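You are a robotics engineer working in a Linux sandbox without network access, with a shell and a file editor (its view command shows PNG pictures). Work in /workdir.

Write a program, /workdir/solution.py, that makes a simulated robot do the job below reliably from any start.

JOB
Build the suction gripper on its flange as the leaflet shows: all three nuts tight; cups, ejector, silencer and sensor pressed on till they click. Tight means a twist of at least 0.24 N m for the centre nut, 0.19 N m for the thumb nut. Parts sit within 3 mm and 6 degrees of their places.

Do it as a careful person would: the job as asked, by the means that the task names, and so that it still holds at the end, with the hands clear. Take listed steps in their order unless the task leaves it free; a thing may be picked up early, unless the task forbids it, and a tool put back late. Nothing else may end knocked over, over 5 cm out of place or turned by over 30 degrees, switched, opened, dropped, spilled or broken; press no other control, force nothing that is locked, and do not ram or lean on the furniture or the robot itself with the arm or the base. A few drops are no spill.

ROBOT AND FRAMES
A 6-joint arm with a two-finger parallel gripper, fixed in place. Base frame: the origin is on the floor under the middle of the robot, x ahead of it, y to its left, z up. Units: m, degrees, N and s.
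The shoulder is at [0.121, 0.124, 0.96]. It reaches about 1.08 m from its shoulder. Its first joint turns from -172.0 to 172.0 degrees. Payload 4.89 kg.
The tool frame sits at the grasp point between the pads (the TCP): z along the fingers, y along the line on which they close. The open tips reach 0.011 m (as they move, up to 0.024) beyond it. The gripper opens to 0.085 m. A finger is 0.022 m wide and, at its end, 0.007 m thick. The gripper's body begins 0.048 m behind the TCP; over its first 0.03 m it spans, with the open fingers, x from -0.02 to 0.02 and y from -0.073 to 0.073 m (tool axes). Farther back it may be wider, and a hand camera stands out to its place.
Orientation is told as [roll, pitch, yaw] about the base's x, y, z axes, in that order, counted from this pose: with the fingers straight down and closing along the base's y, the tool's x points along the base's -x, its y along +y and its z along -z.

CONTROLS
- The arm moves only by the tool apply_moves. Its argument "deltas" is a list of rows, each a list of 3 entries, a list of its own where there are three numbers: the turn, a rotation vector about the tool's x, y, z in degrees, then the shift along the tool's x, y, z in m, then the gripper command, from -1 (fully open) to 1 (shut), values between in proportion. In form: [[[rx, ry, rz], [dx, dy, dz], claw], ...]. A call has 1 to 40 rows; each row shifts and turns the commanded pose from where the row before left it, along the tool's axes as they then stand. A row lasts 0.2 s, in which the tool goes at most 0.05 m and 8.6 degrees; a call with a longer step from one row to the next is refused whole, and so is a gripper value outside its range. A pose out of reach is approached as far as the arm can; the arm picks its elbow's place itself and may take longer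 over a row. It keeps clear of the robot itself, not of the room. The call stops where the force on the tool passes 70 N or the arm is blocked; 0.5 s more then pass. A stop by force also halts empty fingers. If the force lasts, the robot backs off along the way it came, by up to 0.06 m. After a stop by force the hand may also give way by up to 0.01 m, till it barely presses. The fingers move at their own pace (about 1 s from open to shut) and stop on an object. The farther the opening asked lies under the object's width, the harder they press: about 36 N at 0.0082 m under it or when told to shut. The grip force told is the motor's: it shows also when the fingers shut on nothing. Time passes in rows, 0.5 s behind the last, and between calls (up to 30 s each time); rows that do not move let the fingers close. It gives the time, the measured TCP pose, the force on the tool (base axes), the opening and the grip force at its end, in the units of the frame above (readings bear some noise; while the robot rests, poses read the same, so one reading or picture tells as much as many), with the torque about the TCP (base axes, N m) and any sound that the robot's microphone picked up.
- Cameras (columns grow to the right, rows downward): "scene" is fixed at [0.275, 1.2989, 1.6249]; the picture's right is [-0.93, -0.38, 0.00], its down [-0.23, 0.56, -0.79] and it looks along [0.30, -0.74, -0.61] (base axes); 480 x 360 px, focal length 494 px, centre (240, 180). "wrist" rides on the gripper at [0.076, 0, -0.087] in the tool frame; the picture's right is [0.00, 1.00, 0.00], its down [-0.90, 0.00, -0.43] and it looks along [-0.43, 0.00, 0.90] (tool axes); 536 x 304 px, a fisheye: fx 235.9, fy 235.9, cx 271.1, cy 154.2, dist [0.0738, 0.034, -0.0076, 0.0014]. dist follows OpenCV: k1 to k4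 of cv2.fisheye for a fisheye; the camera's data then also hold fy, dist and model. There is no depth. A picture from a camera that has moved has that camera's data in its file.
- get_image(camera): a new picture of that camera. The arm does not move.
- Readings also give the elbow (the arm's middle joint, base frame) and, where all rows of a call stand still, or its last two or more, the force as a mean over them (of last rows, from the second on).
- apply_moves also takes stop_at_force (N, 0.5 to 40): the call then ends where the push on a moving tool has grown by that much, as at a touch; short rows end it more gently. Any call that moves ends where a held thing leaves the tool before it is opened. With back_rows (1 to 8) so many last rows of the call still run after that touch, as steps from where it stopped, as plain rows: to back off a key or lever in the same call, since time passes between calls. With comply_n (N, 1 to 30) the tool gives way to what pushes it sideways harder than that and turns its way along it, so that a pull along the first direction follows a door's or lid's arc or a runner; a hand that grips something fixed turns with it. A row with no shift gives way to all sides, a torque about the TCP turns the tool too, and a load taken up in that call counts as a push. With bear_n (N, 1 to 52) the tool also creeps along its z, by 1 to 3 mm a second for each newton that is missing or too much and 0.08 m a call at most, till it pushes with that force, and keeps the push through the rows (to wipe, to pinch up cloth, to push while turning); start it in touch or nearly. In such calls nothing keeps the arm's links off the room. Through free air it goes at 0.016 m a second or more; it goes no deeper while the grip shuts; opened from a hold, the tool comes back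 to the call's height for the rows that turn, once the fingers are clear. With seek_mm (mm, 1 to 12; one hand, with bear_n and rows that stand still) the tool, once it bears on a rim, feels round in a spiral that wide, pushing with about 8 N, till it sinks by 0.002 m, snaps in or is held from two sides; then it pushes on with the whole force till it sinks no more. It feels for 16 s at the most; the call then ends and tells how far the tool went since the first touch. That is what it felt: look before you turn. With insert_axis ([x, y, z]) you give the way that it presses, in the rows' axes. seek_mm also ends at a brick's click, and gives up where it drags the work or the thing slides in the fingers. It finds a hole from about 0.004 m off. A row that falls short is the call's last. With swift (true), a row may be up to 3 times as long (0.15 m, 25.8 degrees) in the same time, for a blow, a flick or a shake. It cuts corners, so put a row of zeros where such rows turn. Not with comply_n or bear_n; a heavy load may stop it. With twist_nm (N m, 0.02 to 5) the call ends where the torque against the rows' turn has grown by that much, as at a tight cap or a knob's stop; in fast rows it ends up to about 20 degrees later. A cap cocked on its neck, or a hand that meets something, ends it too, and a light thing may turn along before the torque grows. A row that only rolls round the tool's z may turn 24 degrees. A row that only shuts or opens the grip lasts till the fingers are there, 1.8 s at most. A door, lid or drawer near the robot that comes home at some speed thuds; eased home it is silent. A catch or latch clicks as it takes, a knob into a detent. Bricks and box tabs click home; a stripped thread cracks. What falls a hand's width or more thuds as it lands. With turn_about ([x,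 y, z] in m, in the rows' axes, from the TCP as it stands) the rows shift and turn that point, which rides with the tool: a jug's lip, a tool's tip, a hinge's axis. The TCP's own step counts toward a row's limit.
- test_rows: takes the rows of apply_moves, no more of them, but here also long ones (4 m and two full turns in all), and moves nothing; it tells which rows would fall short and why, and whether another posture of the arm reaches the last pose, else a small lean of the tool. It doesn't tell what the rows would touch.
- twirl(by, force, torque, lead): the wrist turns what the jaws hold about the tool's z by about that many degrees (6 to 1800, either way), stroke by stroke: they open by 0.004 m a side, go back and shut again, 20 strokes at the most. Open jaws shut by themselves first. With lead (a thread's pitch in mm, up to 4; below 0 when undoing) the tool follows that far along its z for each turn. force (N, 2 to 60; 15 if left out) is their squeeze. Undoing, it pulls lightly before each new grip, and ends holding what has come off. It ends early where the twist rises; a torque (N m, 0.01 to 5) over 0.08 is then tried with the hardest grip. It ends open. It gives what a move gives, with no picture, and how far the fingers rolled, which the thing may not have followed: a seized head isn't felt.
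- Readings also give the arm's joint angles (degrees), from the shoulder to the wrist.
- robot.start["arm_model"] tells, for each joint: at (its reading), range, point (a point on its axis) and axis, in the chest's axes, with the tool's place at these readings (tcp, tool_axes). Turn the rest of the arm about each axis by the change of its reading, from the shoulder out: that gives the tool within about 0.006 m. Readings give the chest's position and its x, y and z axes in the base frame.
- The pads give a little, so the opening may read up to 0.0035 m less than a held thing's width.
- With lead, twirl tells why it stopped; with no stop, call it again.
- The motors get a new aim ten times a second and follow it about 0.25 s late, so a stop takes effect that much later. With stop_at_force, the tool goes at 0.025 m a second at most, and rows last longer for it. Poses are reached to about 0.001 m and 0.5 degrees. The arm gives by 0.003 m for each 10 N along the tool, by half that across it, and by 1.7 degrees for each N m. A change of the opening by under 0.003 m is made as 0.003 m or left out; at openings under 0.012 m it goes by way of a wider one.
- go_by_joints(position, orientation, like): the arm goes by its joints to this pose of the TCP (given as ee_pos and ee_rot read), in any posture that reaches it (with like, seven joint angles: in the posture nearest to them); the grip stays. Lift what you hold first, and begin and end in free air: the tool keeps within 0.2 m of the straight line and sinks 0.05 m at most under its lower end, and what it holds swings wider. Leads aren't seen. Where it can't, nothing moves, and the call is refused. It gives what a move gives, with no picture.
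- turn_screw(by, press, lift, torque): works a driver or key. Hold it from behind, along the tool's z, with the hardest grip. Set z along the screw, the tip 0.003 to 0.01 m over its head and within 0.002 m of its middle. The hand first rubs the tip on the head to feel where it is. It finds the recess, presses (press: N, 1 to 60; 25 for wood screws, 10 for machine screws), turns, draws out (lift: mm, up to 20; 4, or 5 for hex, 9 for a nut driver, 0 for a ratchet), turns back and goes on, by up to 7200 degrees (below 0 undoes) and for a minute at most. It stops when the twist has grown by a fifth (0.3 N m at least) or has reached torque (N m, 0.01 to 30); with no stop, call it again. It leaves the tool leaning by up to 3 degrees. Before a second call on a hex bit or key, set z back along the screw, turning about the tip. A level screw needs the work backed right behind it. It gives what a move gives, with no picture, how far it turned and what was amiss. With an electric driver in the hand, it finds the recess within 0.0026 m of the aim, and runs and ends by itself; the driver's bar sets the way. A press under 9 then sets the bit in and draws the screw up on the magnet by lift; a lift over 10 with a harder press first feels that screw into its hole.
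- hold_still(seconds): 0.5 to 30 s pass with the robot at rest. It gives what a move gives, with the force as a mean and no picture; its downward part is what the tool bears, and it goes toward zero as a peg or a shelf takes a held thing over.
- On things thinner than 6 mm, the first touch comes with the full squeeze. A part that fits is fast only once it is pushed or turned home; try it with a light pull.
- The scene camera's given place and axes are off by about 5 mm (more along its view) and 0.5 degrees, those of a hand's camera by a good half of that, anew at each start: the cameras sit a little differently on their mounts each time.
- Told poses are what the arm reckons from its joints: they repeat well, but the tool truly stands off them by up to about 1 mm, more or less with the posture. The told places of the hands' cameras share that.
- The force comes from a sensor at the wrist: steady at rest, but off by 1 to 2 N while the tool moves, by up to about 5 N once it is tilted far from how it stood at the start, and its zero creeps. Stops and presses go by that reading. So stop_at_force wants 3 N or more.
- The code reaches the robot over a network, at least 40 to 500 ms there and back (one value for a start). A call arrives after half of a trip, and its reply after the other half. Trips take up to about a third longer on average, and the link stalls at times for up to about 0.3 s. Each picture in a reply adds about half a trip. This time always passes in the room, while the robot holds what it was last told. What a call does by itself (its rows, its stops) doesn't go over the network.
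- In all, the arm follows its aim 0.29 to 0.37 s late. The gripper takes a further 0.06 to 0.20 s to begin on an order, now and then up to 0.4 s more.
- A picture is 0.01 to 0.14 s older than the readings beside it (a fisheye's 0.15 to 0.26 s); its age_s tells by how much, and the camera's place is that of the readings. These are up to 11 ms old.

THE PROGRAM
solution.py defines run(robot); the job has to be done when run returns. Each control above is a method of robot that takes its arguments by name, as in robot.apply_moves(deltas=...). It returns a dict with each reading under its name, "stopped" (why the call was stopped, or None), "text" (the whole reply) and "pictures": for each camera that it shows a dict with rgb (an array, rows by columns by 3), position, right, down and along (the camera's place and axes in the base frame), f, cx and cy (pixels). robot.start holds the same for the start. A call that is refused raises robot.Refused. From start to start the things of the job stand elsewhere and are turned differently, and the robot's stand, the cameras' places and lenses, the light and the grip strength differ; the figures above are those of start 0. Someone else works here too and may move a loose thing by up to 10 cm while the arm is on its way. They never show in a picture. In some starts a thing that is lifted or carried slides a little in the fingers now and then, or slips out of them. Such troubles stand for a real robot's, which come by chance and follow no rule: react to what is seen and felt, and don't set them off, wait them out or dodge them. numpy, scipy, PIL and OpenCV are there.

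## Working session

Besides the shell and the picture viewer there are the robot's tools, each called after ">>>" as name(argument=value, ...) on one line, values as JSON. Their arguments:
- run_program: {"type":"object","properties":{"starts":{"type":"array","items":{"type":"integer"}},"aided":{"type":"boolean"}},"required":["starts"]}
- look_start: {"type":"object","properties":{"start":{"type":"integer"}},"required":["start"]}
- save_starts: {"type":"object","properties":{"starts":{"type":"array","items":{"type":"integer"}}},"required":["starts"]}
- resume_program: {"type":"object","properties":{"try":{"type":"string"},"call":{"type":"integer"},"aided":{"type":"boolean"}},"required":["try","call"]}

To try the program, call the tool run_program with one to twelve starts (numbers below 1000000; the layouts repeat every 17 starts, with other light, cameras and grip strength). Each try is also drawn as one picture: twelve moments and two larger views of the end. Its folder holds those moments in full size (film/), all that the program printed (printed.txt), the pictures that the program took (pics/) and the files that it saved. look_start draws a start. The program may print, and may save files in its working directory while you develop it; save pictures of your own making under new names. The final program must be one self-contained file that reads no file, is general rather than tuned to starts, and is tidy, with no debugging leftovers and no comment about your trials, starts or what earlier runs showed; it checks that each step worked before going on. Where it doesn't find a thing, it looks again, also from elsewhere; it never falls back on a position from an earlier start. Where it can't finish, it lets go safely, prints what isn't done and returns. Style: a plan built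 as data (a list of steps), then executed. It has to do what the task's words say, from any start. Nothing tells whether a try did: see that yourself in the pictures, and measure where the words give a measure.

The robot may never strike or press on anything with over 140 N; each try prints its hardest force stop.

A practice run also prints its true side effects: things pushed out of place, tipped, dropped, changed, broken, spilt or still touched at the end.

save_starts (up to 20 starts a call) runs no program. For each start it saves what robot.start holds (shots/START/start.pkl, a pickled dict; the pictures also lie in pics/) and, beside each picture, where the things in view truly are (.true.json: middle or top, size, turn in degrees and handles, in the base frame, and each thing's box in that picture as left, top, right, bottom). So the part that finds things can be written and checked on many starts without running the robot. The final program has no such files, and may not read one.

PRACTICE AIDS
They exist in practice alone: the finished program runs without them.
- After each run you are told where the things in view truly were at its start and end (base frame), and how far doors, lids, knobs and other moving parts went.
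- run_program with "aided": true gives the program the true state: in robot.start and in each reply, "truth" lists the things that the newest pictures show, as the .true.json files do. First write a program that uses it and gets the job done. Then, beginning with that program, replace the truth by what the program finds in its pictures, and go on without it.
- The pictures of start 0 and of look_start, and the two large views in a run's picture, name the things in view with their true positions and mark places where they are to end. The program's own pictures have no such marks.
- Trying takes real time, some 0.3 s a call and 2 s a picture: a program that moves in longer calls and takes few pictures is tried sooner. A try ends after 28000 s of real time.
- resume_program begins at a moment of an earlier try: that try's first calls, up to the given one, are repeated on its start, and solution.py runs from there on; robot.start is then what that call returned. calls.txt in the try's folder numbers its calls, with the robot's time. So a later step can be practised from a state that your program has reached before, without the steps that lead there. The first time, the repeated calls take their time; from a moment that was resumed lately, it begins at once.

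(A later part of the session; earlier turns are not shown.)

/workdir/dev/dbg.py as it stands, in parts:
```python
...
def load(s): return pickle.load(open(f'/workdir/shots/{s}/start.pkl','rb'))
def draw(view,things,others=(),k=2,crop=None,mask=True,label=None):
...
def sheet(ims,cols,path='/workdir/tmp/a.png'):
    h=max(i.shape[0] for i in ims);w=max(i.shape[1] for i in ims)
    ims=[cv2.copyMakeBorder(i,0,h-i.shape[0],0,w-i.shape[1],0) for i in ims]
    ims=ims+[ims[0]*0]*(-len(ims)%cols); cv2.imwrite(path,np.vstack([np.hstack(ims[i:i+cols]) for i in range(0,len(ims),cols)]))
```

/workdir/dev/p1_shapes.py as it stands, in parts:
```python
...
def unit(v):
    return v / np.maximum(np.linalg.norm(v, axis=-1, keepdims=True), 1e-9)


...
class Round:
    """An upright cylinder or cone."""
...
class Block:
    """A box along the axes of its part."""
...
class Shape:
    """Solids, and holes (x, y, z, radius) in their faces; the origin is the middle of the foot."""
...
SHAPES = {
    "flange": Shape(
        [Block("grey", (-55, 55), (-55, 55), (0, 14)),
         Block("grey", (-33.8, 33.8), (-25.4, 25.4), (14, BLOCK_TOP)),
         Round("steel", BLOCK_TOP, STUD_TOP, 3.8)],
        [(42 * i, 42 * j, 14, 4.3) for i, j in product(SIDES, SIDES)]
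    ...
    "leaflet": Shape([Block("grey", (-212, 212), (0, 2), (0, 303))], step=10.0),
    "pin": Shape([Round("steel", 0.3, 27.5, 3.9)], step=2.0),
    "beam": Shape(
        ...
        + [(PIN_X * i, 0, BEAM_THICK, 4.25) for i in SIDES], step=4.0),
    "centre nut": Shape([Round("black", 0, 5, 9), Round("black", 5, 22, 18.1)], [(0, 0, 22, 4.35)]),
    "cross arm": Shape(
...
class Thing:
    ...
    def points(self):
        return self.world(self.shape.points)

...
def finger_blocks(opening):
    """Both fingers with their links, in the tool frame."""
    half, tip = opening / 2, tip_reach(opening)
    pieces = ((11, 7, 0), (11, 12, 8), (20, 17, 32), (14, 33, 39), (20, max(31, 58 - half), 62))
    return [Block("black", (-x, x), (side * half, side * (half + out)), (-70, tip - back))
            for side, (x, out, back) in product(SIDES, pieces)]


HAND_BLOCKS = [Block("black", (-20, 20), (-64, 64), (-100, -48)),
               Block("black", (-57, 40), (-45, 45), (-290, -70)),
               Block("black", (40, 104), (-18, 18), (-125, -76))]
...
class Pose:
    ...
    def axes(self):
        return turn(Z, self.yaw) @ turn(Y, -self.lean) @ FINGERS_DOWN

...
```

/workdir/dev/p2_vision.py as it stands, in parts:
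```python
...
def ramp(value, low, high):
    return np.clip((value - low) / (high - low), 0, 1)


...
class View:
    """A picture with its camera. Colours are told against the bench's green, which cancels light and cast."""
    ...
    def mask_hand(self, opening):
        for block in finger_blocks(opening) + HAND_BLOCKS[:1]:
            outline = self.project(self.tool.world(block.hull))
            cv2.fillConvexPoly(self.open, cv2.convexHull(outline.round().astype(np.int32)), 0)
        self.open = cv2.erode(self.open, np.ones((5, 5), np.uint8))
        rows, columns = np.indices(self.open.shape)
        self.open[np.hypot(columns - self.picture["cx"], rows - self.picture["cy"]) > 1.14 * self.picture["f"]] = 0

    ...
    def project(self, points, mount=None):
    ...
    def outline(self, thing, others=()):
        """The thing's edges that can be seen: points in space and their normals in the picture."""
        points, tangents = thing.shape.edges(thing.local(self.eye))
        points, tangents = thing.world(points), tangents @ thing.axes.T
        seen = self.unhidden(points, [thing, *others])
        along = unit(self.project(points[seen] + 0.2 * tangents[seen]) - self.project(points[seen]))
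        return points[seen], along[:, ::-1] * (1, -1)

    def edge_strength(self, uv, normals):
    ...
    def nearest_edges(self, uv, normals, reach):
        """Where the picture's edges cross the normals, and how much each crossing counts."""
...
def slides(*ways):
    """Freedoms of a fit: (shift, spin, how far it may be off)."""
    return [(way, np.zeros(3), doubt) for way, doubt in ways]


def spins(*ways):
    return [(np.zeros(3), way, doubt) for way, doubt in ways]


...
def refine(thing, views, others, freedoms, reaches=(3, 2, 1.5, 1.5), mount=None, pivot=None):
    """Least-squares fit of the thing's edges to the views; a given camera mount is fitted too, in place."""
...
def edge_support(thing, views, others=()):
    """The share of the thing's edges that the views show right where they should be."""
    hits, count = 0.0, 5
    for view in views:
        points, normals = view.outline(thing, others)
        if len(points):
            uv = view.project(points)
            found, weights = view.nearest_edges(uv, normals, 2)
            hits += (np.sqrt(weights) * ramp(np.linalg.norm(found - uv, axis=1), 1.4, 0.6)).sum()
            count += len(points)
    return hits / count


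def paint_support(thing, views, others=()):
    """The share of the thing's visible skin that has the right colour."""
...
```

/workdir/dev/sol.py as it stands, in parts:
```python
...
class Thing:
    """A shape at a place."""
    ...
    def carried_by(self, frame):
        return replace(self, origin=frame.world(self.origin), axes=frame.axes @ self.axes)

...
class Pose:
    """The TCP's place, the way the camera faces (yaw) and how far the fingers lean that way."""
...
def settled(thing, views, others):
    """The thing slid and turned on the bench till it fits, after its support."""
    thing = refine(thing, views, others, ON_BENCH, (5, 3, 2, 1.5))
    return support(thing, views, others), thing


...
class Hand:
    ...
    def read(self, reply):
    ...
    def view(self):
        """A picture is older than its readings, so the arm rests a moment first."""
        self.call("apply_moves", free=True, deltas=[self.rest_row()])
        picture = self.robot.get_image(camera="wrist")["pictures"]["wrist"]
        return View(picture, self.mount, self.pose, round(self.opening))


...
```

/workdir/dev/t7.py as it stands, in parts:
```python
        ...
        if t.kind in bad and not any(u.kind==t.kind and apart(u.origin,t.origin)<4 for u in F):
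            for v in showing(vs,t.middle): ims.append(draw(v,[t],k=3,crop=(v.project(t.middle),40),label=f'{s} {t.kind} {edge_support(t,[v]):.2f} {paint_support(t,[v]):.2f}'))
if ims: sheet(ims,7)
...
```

View /workdir/runs/008_start1/film.png

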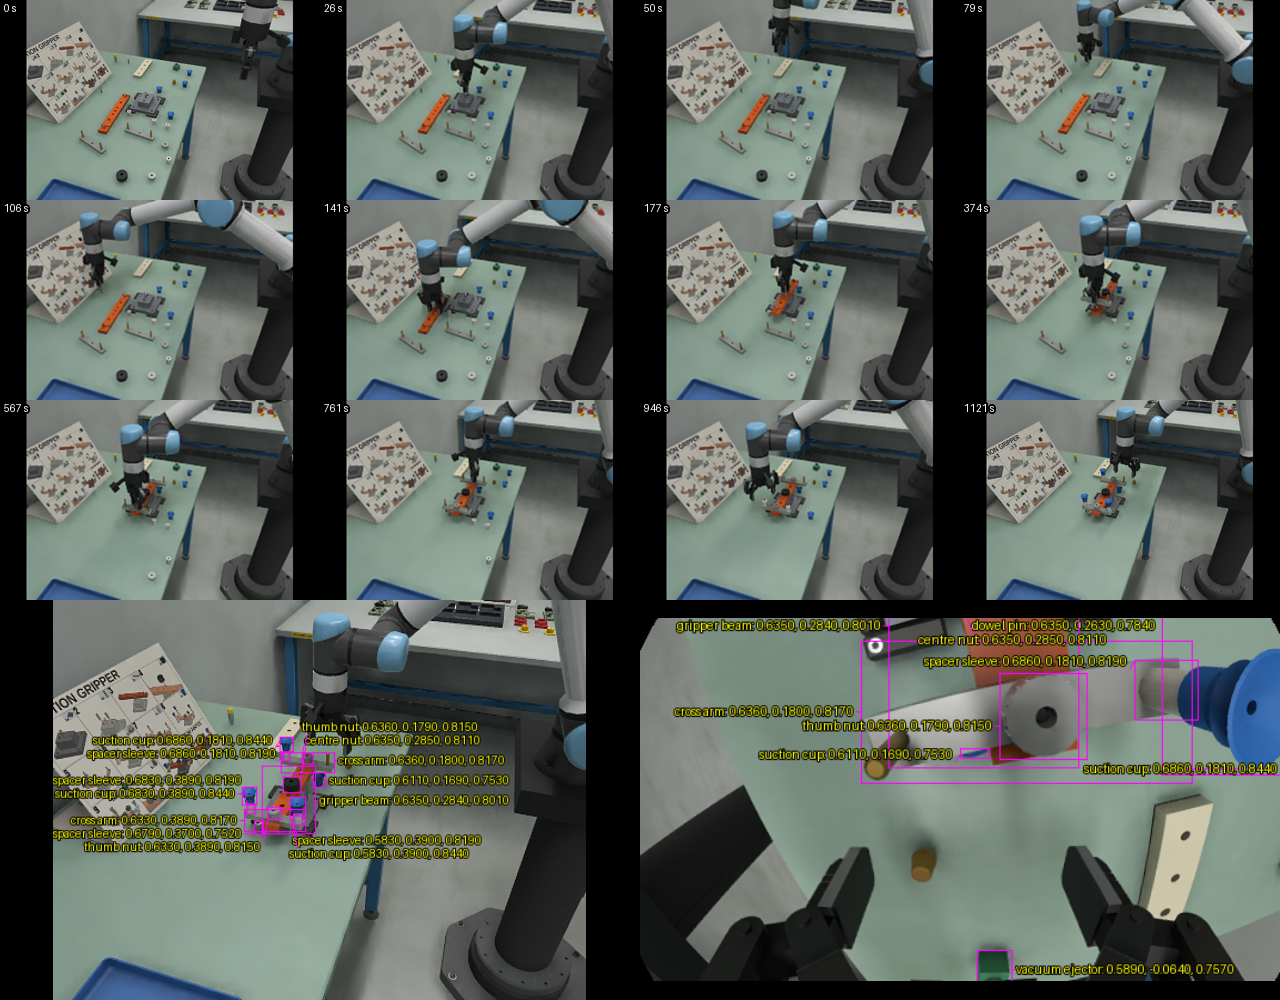

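```bash
cd /workdir/runs; grep -vE "^(time_s|ee_|ft_|mean|gripper_|joint|elbow|chest)" 008_start1/log.txt | cut -c1-200 | tail -n +68 | grep -v "^sight\|  over"; grep -i -m5 "click\|sound" 008_start1/calls.txt; sed -n '75,82p' 008_start1/calls.txt | cut -c1-220
```

```text
  load over [0.7,-0.21,-0.35] 0.11 sup 0.46 0.50 w 23.10
  down gap 11.10 xy [0.62,0.57] F [-0.2,-0.9,1.1] w 23.10 |  {}
  seek gap 5.80 xy [-1.08,-0.53] F [-0.2,-0.5,1.7] w 23.10 |  {}
  down gap 5.80 xy [-1.08,-0.53] F [-0.1,-0.4,1.6] w 23.10 |  {}
  twirl gap 2.91 xy [-1.63,-2.04] F [-0.3,-0.5,1.1] w 35.20 |  {}
fingers rolled: 1030.0
strokes: 7
  twirl gap 1.00 xy [-0.92,-0.95] F [0.,-0.3,1.2] w 35.20 |  {}
fingers rolled: 900.0
strokes: 6
  twirl gap 1.40 xy [-0.65,-0.37] F [0.1,-0.5,0.4] w 35.20 |  {}
fingers rolled: 265.0
strokes: 4
stopped: the twist at the wrist rose to the torque asked for
  done left thumb nut [0.69,-1.89,0.29] -0.00 sup 0.19 0.73 t 607.50
take thumb nut lean 0 cost 0.00 off [0.07,-0.72,-0.4] w 24.10 F [-0.7,-0.3,1.2] 32.50
  load gripped [0.12,0.52,-0.24] -0.09 sup 0.33 0.39 w 24.10
  load over [0.22,-0.2,-0.1] -0.23 sup 0.49 0.51 w 24.10
  down gap 10.70 xy [0.13,-0.38] F [0.,0.1,1.3] w 24.10 |  {}
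  seek gap 5.20 xy [2.13,-0.88] F [0.,-0.4,2.4] w 23.10 |  {}
  down gap 5.20 xy [2.13,-0.88] F [-0.3,-0.7,1.8] w 23.10 |  {}
  twirl gap 3.20 xy [2.28,-0.93] F [0.6,-0.7,1.2] w 35.20 |  {}
fingers rolled: 1050.0
strokes: 7
  twirl gap 0.90 xy [2.69,-0.82] F [0.5,-0.9,1.3] w 35.20 |  {}
fingers rolled: 900.0
strokes: 6
  twirl gap 0.40 xy [2.24,-0.66] F [-0.1,-0.6,1.4] w 35.20 |  {}
fingers rolled: 240.0
strokes: 4
stopped: the twist at the wrist rose to the torque asked for
  done right thumb nut [1.04,0.98,0.34] -0.00 sup 0.19 0.77 t 800.90
take sleeve lean 0 cost 0.32 off [-0.27,0.31,0.47] w 15.60 F [0.,-1.,1.4] 32.70
  load gripped [0.08,0.15,-0.31] -0.11 sup 0.31 0.31 w 15.60
  load over [0.01,0.,-0.48] -0.04 sup 0.35 0.38 w 15.60
  down gap 32.90 xy [0.11,0.25] F [0.1,-0.9,2.3] w 15.60 |  {}
  seek gap -0.40 xy [-1.1,-0.65] F [0.3,-1.4,3.1] w 15.20 |  {}
  down gap -0.40 xy [-1.1,-0.59] F [-0.5,-1.5,6.3] w 15.20 |  {}
  done far left sleeve [0.57,-1.4,0.02] -0.00 sup 0.27 0.68 t 832.60
take sleeve lean 24 cost 14.42 off [0.76,0.1,0.11] w 15.60 F [0.6,0.3,1.4] 32.50
  load gripped [-0.01,0.15,-0.39] 0.32 sup 0.38 0.40 w 15.60
  load relay [0.07,0.19,-0.65] 0.28 sup 0.53 0.59 w 15.60
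relay sleeve 24.00 gap 0.11 stopped in row 6: the force on the tool changed by as much as was asked; the commanded pose now lies on the row's line, as far along as the tool got
take sleeve lean 0 cost 0.24 off [-0.06,0.28,0.66] w 15.60 F [-0.2,-0.2,0.8] 33.10
  load gripped [-0.05,0.48,-0.25] 0.18 sup 0.28 0.28 w 15.60
  load over [0.02,-0.06,-0.15] 0.38 sup 0.44 0.44 w 15.60
  down gap 31.92 xy [1.04,0.41] F [0.8,0.6,0.3] w 15.60 |  {}
  seek gap 0.12 xy [-0.3,0.93] F [-0.1,-0.1,1.6] w 15.60 |  {}
  down gap 0.12 xy [-0.24,1.03] F [-0.5,-0.9,5.3] w 15.60 |  {}
  done near left sleeve [-1.15,-0.74,0.53] -0.00 sup 0.19 0.72 t 894.60
take sleeve lean 0 cost 1.44 off [0.54,-0.1,-0.23] w 15.20 F [-0.2,0.,1.2] 33.50
  load gripped [-0.07,0.01,-0.24] 0.43 sup 0.42 0.44 w 15.20
  load over [0.16,-0.15,-0.08] 0.48 sup 0.40 0.39 w 15.20
  down gap -0.10 xy [0.51,0.01] F [0.3,0.1,1.4] w 15.20 |  {}
  done far right sleeve [0.08,0.33,0.1] 0.00 sup 0.66 0.68 t 924.50
TROUBLE near right sleeve the fingers met something over the sleeve
TROUBLE near right sleeve the fingers met something over the sleeve
TROUBLE near right sleeve the fingers met something over the sleeve
take cup lean 0 cost 0.00 off [-0.08,-0.41,0.89] w 24.40 F [0.,-0.3,2.5] 32.90
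  load gripped [-1.74,0.02,-0.21] 0.64 sup 0.26 0.31 w 24.40
  load over [-0.21,-0.41,0.32] 3.16 sup 0.43 0.50 w 28.90
  down gap 1.20 xy [0.19,-0.06] F [-0.2,0.,1.6] w 28.90 |  {}
  press gap -0.40 xy [0.38,-0.06] F [-6.4,-2.6,26.6] w 28.90 |  {'heard': 'snap'}
  done far left cup [0.78,-0.36,0.84] -0.00 sup 0.53 0.80 t 1003.70
take cup lean 0 cost 0.00 off [0.04,-0.49,0.09] w 24.10 F [-1.,0.,2.3] 32.30
  load gripped [-1.35,-0.79,1.43] 3.00 sup 0.27 0.33 w 24.10
  load over [-1.06,-0.71,1.] 2.72 sup 0.33 0.39 w 24.10
  down gap 7.70 xy [0.2,0.98] F [-0.3,1.1,1.2] w 24.10 |  {}
  seek gap -0.29 xy [-1.22,-0.54] F [-0.3,0.6,2.3] w 28.90 |  {'heard': 'snap'}
  down gap -0.29 xy [-1.22,-0.54] F [0.1,0.2,1.8] w 28.90 |  {}
  press gap -0.49 xy [-1.16,-0.3] F [-8.8,-3.,27.5] w 28.90 |  {}
  done near left cup [0.58,-1.98,0.37] -0.00 sup 0.22 0.80 t 1041.00
take cup lean 0 cost 0.00 off [0.22,0.17,0.99] w 24.40 F [-0.5,-0.2,1.6] 32.80
  load gripped [-0.82,-0.36,0.9] 2.77 sup 0.23 0.31 w 24.40
  load over [-0.94,0.31,0.74] -0.44 sup 0.28 0.36 w 24.40
  down gap 8.90 xy [0.48,0.74] F [-0.3,0.1,1.4] w 24.40 |  {}
  seek gap 0.60 xy [1.21,-0.68] F [-0.6,0.4,2.9] w 29.30 |  {}
  down gap 0.60 xy [1.24,-0.62] F [-0.3,0.5,2.] w 29.30 |  {}
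  press gap -0.70 xy [2.4,-0.58] F [-7.9,-1.,28.5] w 29.30 |  {'heard': 'snap'}
  done far right cup [0.28,1.2,0.37] 0.00 sup 0.19 0.78 t 1076.40
75 110.4 s apply_moves
76 110.5 s get_image
77 111.5 s apply_moves
78 114.6 s apply_moves
79 115.7 s apply_moves
80 116.6 s apply_moves
81 117.5 s apply_moves
82 118.5 s apply_moves
```

```bash
cd /workdir/dev; cat >> dbg.py <<'E'
def kept(run):
    out=[]; f=open(f'/workdir/runs/{run}/kept.pkl','rb')
    mk=lambda r:[mk(u) for u in r] if isinstance(r,list) else Thing(*r)
    while True:
        try: n,p,m,at,yaw,lean,op,th=pickle.load(f)
        except EOFError: return out
        out.append((n,View(p,m,Pose(at,yaw,lean),op),mk(th)))
E
cat > v1.py <<'E'
from dbg import *
K=kept(sys.argv[1]); ims=[]
for i in eval(sys.argv[2]):
    n,v,th=K[i]; t=th[0] if n=='done' else th[0].carried_by(v.tool); o=th[1] if n=='done' else []
    ims.append(draw(v,[t],o,k=3,crop=(v.project(t.middle),50),label=f'{i} {n} {t.kind}'))
sheet(ims,6)
E
python v1.py 008_start1 "[0,1,2,6,7,8,9,10,11,18,19,20,24,25,26,33,34,35]"
```

```text
(no output)
```

View /workdir/tmp/a.png

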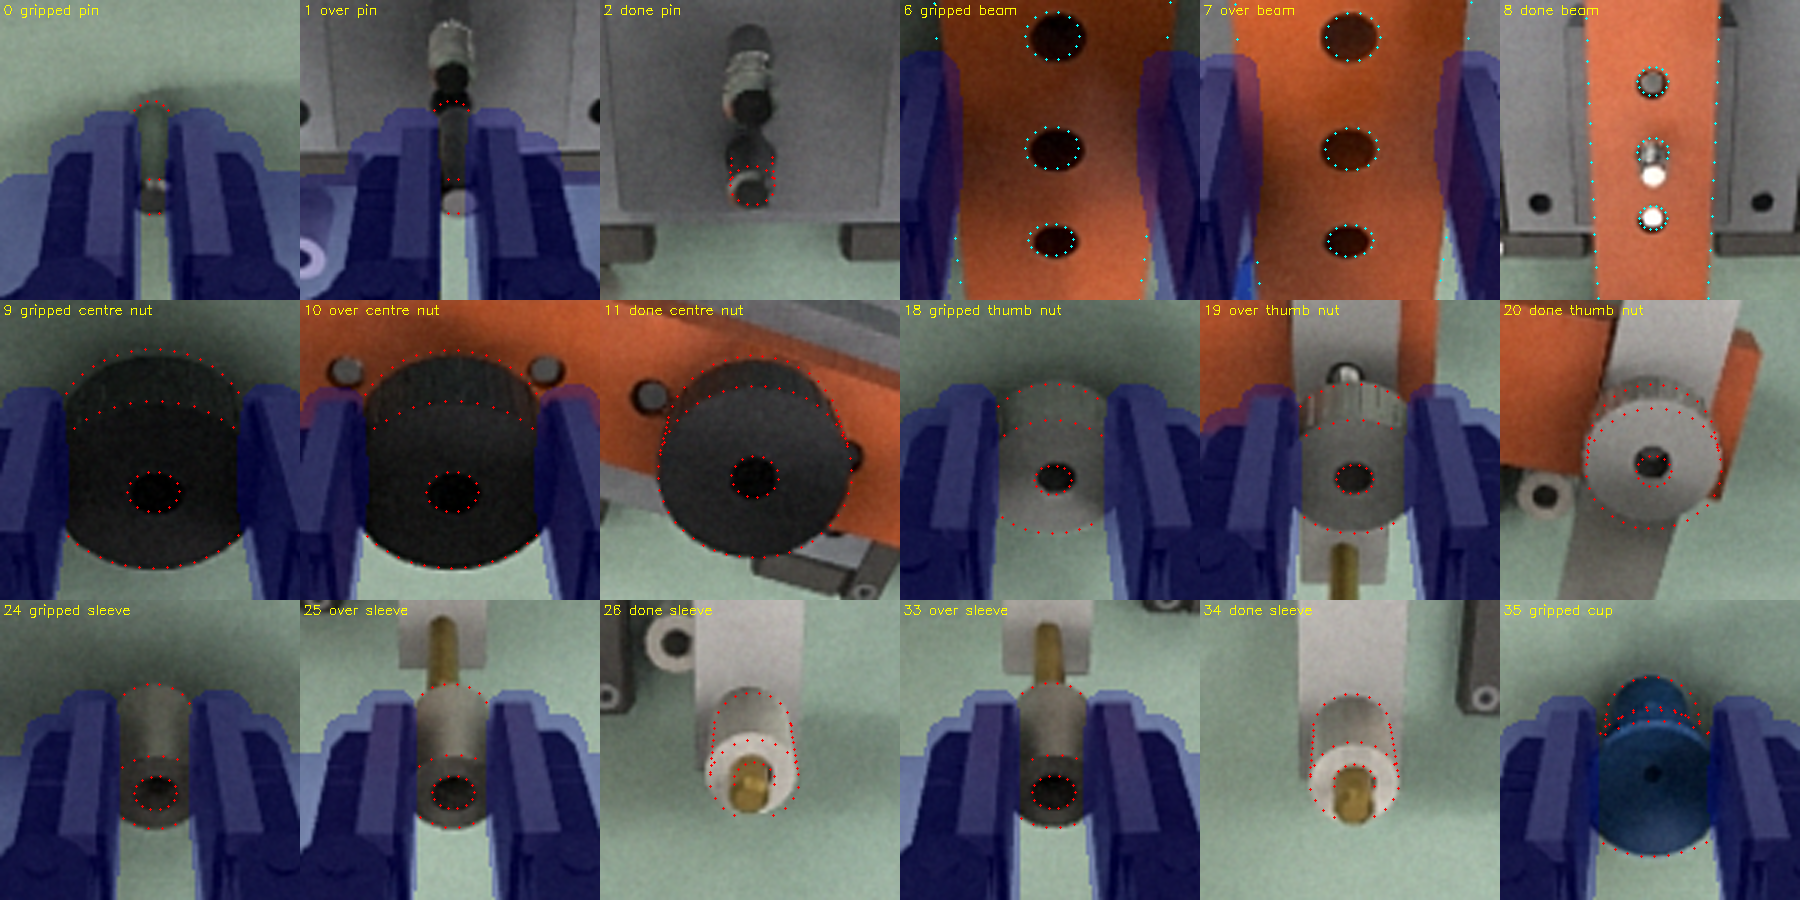

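```bash
cd /workdir/dev; ls ../runs/008_start7/pics | head -40 | tr '\n' ' '; cat ../runs/008_start7/pics/$(ls ../runs/008_start7/pics | grep json | sed -n 17p) | head -c 900; cat >> dbg.py <<'E'
def pics(run,mount):
    out=[]
    for j in sorted(glob.glob(f'/workdir/runs/{run}/pics/*wrist.json')):
        p=json.load(open(j)); p['rgb']=cv2.imread(j[:-4]+'png')[...,::-1]; out.append(p)
    return out
E
```

```text
000_scene.json 000_scene.png 000_wrist.json 000_wrist.png 003_wrist.json 003_wrist.png 007_wrist.json 007_wrist.png 011_wrist.json 011_wrist.png 015_wrist.json 015_wrist.png 025_wrist.json 025_wrist.png 028_wrist.json 028_wrist.png 032_wrist.json 032_wrist.png 035_wrist.json 035_wrist.png 039_wrist.json 039_wrist.png 042_wrist.json 042_wrist.png 046_wrist.json 046_wrist.png 049_wrist.json 049_wrist.png 053_wrist.json 053_wrist.png 056_wrist.json 056_wrist.png 060_wrist.json 060_wrist.png 063_wrist.json 063_wrist.png 067_wrist.json 067_wrist.png 070_wrist.json 070_wrist.png {"position": [0.5785, -0.33, 0.9086], "right": [0.7062, 0.708, 0.0005], "down": [0.6394, -0.6382, 0.429], "along": [0.3041, -0.3026, -0.9033], "f": 235.9, "cx": 271.1, "cy": 154.2, "fy": 235.9, "dist": [0.0738, 0.034, -0.0076, 0.0014], "model": "fisheye", "age_s": 0.196}
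```

```bash
cd /workdir/dev; cat > v2.py <<'E'
from dbg import *
P=pics('008_start7',None); m=np.array([0.64,1.39,-2.85,0.,0.08,-0.1]); ims=[]
for p in P[15:19]:
    v=View(p,m)
    for o in ([599.3,-348.2,739.],[565.9,-506,739]):
        t=Thing('pin',np.array(o))
        if np.linalg.norm(v.eye-t.middle)<200:
            c=v.project(t.middle); ims.append(draw(v,[],k=5,crop=(c,25),label=f'{edge_support(t,[v]):.2f} {paint_support(t,[v]):.2f}')); ims.append(draw(v,[t],k=5,crop=(c,25)))
            ims.append(cv2.cvtColor(cv2.resize(cv2.getRectSubPix((v.foreign*255).astype(np.uint8),(50,50),tuple(c)),None,fx=5,fy=5),8))
sheet(ims,6)
E
python v2.py
```

```text
(no output)
```

View /workdir/tmp/a.png

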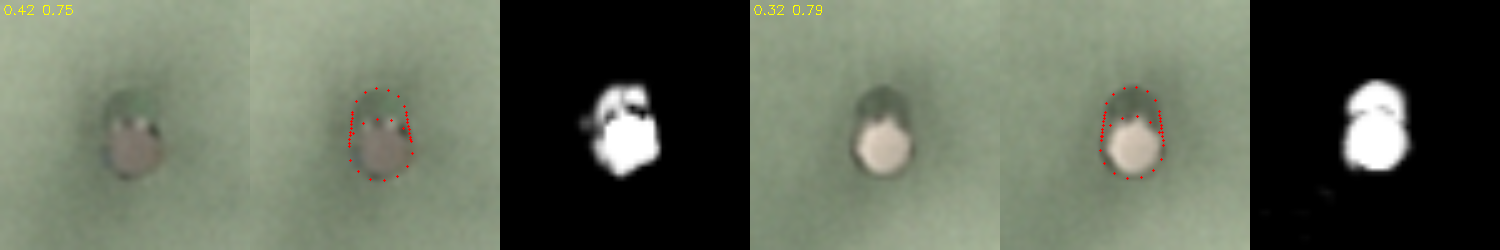

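```bash
cd /workdir/dev; cat > v3.py <<'E'
from dbg import *
K=kept('008_start1'); ims=[]
b=K[8][2][0]
for i in (8,11):
    v=K[i][1]; f=refine(b,[v],[],slides((X,2),(Y,2),(Z,2))+spins((Z,2)),(5,3,2,1.5)); print(f.origin-b.origin,f.yaw,edge_support(f,[v]),paint_support(f,[v]))
    ims.append(draw(v,[b],k=1.5))
for i in (9,35):
    v=K[i][1]; im=np.clip(np.array(v.picture['rgb'])[...,::-1]*2.2,0,255).astype(np.uint8); ims.append(cv2.resize(im,None,fx=1.5,fy=1.5))
sheet(ims,2)
E
python v3.py
```

```text
[-0.30481559 -0.97378796  0.37357728] -89.9915709944209 0.8237617721666461 0.5977449537832525
[ 0.15064523 -0.61440284 -0.12681144] -89.00448541839403 0.7794157396083362 0.7844092206257146
```

View /workdir/tmp/a.png

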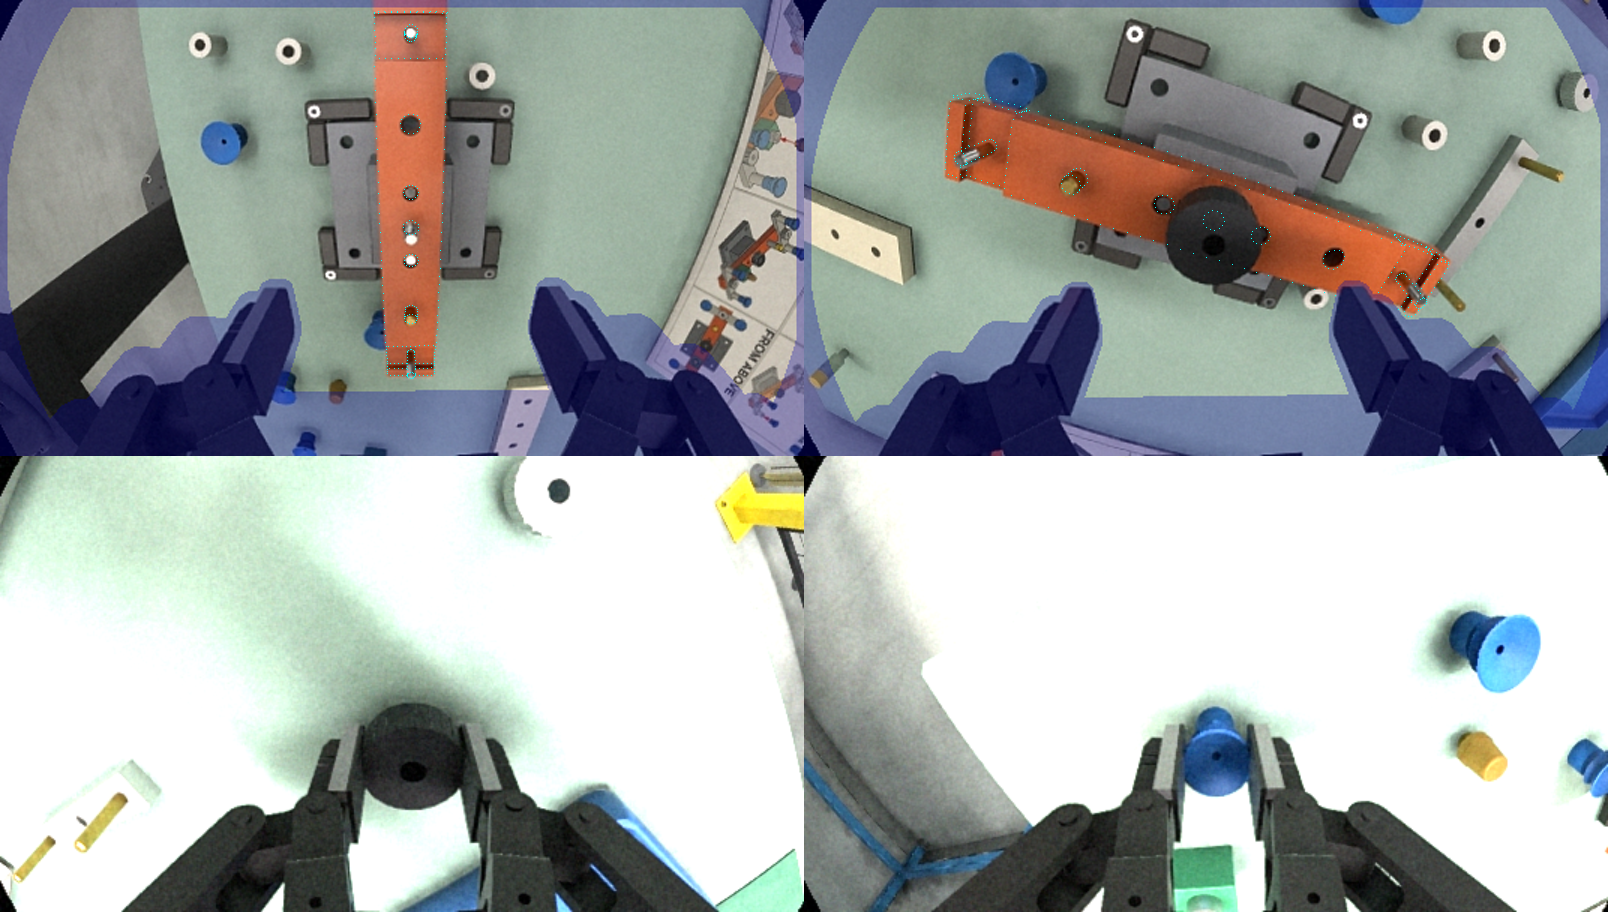

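```bash
cd /workdir/dev; python - <<'E'
s=open('p2_vision.py').read()
s=s.replace("for block in finger_blocks(opening) + HAND_BLOCKS[:1]:","for block in finger_blocks(opening) + [PALM]:")
s=s.replace("cv2.erode(self.open, np.ones((5, 5), np.uint8))","cv2.erode(self.open, np.ones((3, 3), np.uint8))")
s=s.replace('''        along = unit(self.project(points[seen] + 0.2 * tangents[seen]) - self.project(points[seen]))
        return points[seen], along[:, ::-1] * (1, -1)
''','''        points, tangents = points[seen], tangents[seen]
        foreshortened = np.linalg.norm(np.cross(tangents, unit(points - self.eye)), axis=1)
        keep = np.diff(np.floor(np.cumsum(np.minimum(1.3 * foreshortened, 1))), prepend=0) > 0
        along = unit(self.project(points[keep] + 0.2 * tangents[keep]) - self.project(points[keep]))
        return points[keep], along[:, ::-1] * (1, -1)
''')
s=s.replace('''            found, weights = view.nearest_edges(uv, normals, 2)
            hits += (np.sqrt(weights) * ramp(np.linalg.norm(found - uv, axis=1), 1.4, 0.6)).sum()
''','''            slack = max(1.0, 0.9 * view.picture["f"] / np.linalg.norm(thing.middle - view.eye))
            found, weights = view.nearest_edges(uv, normals, 2 * slack)
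            hits += (np.sqrt(weights) * ramp(np.linalg.norm(found - uv, axis=1) / slack, 1.4, 0.6)).sum()
''')
open('p2_vision.py','w').write(s)
s=open('p1_shapes.py').read()
s=s.replace('HAND_BLOCKS = [','PALM = Block("black", (-20, 20), (-25, 25), (-100, -49))\nHAND_BLOCKS = [')
s=s.replace('"pin": Shape([Round("steel", 0.3, 27.5, 3.9)], step=2.0)','"pin": Shape([Round("steel", 0.4, 27.5, 3.75)], step=2.0)')
open('p1_shapes.py','w').write(s)
E
cat > v4.py <<'E'
from dbg import *
K=kept('008_start1')
for kind,R,top,hole,zs in (('centre nut',18.1,22,4.35,(4,5,6,7,8,9)),('thumb nut',12.5,16,3.2,(3,4,5,6))):
  for z in zs:
    SHAPES[kind]=Shape([Round("black", 0, z, 9 if R>15 else 7), Round("black", z, top, R)], [(0, 0, top, hole)])
    out=[]
    for n,v,th in K:
        if th[0].kind==kind and n!='done':
            t=th[0].carried_by(v.tool); x,y,zz=v.tool.axes.T
            f=refine(t,[v],[],slides((x,1),(y,1),(zz,.1)),(4,3,2,1.5)); out.append((round(edge_support(f,[v]),2),round((f.origin-t.origin)@x,2)))
    print(kind,z,np.array(out).ravel())
m=np.array([0.64,1.39,-2.85,0.,0.08,-0.1])
for p in pics('008_start7',None)[15:19]:
    v=View(p,m)
    for o in ([599.3,-348.2,739.],[565.9,-506,739]):
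        t=Thing('pin',np.array(o))
        if np.linalg.norm(v.eye-t.middle)<200: print(settled(t,[v],[])[0])
E
python v4.py
```

```text
centre nut 4 [ 0.53 -0.43  0.57 -0.44]
centre nut 5 [ 0.63 -0.53  0.67 -0.59]
centre nut 6 [ 0.63 -0.48  0.66 -0.42]
centre nut 7 [ 0.62 -0.28  0.66 -0.16]
centre nut 8 [ 0.61 -0.28  0.64 -0.13]
centre nut 9 [ 0.5  -0.37  0.51 -0.26]
thumb nut 3 [ 0.62  0.4   0.75  0.31  0.62 -0.12  0.72  0.09]
thumb nut 4 [ 0.62  0.48  0.75  0.43  0.62 -0.04  0.73  0.15]
thumb nut 5 [ 0.62  0.53  0.72  0.44  0.62 -0.01  0.72  0.21]
thumb nut 6 [ 0.56  0.49  0.62  0.37  0.55 -0.05  0.66  0.16]
0.35138093588953695
0.36985860007464477
```

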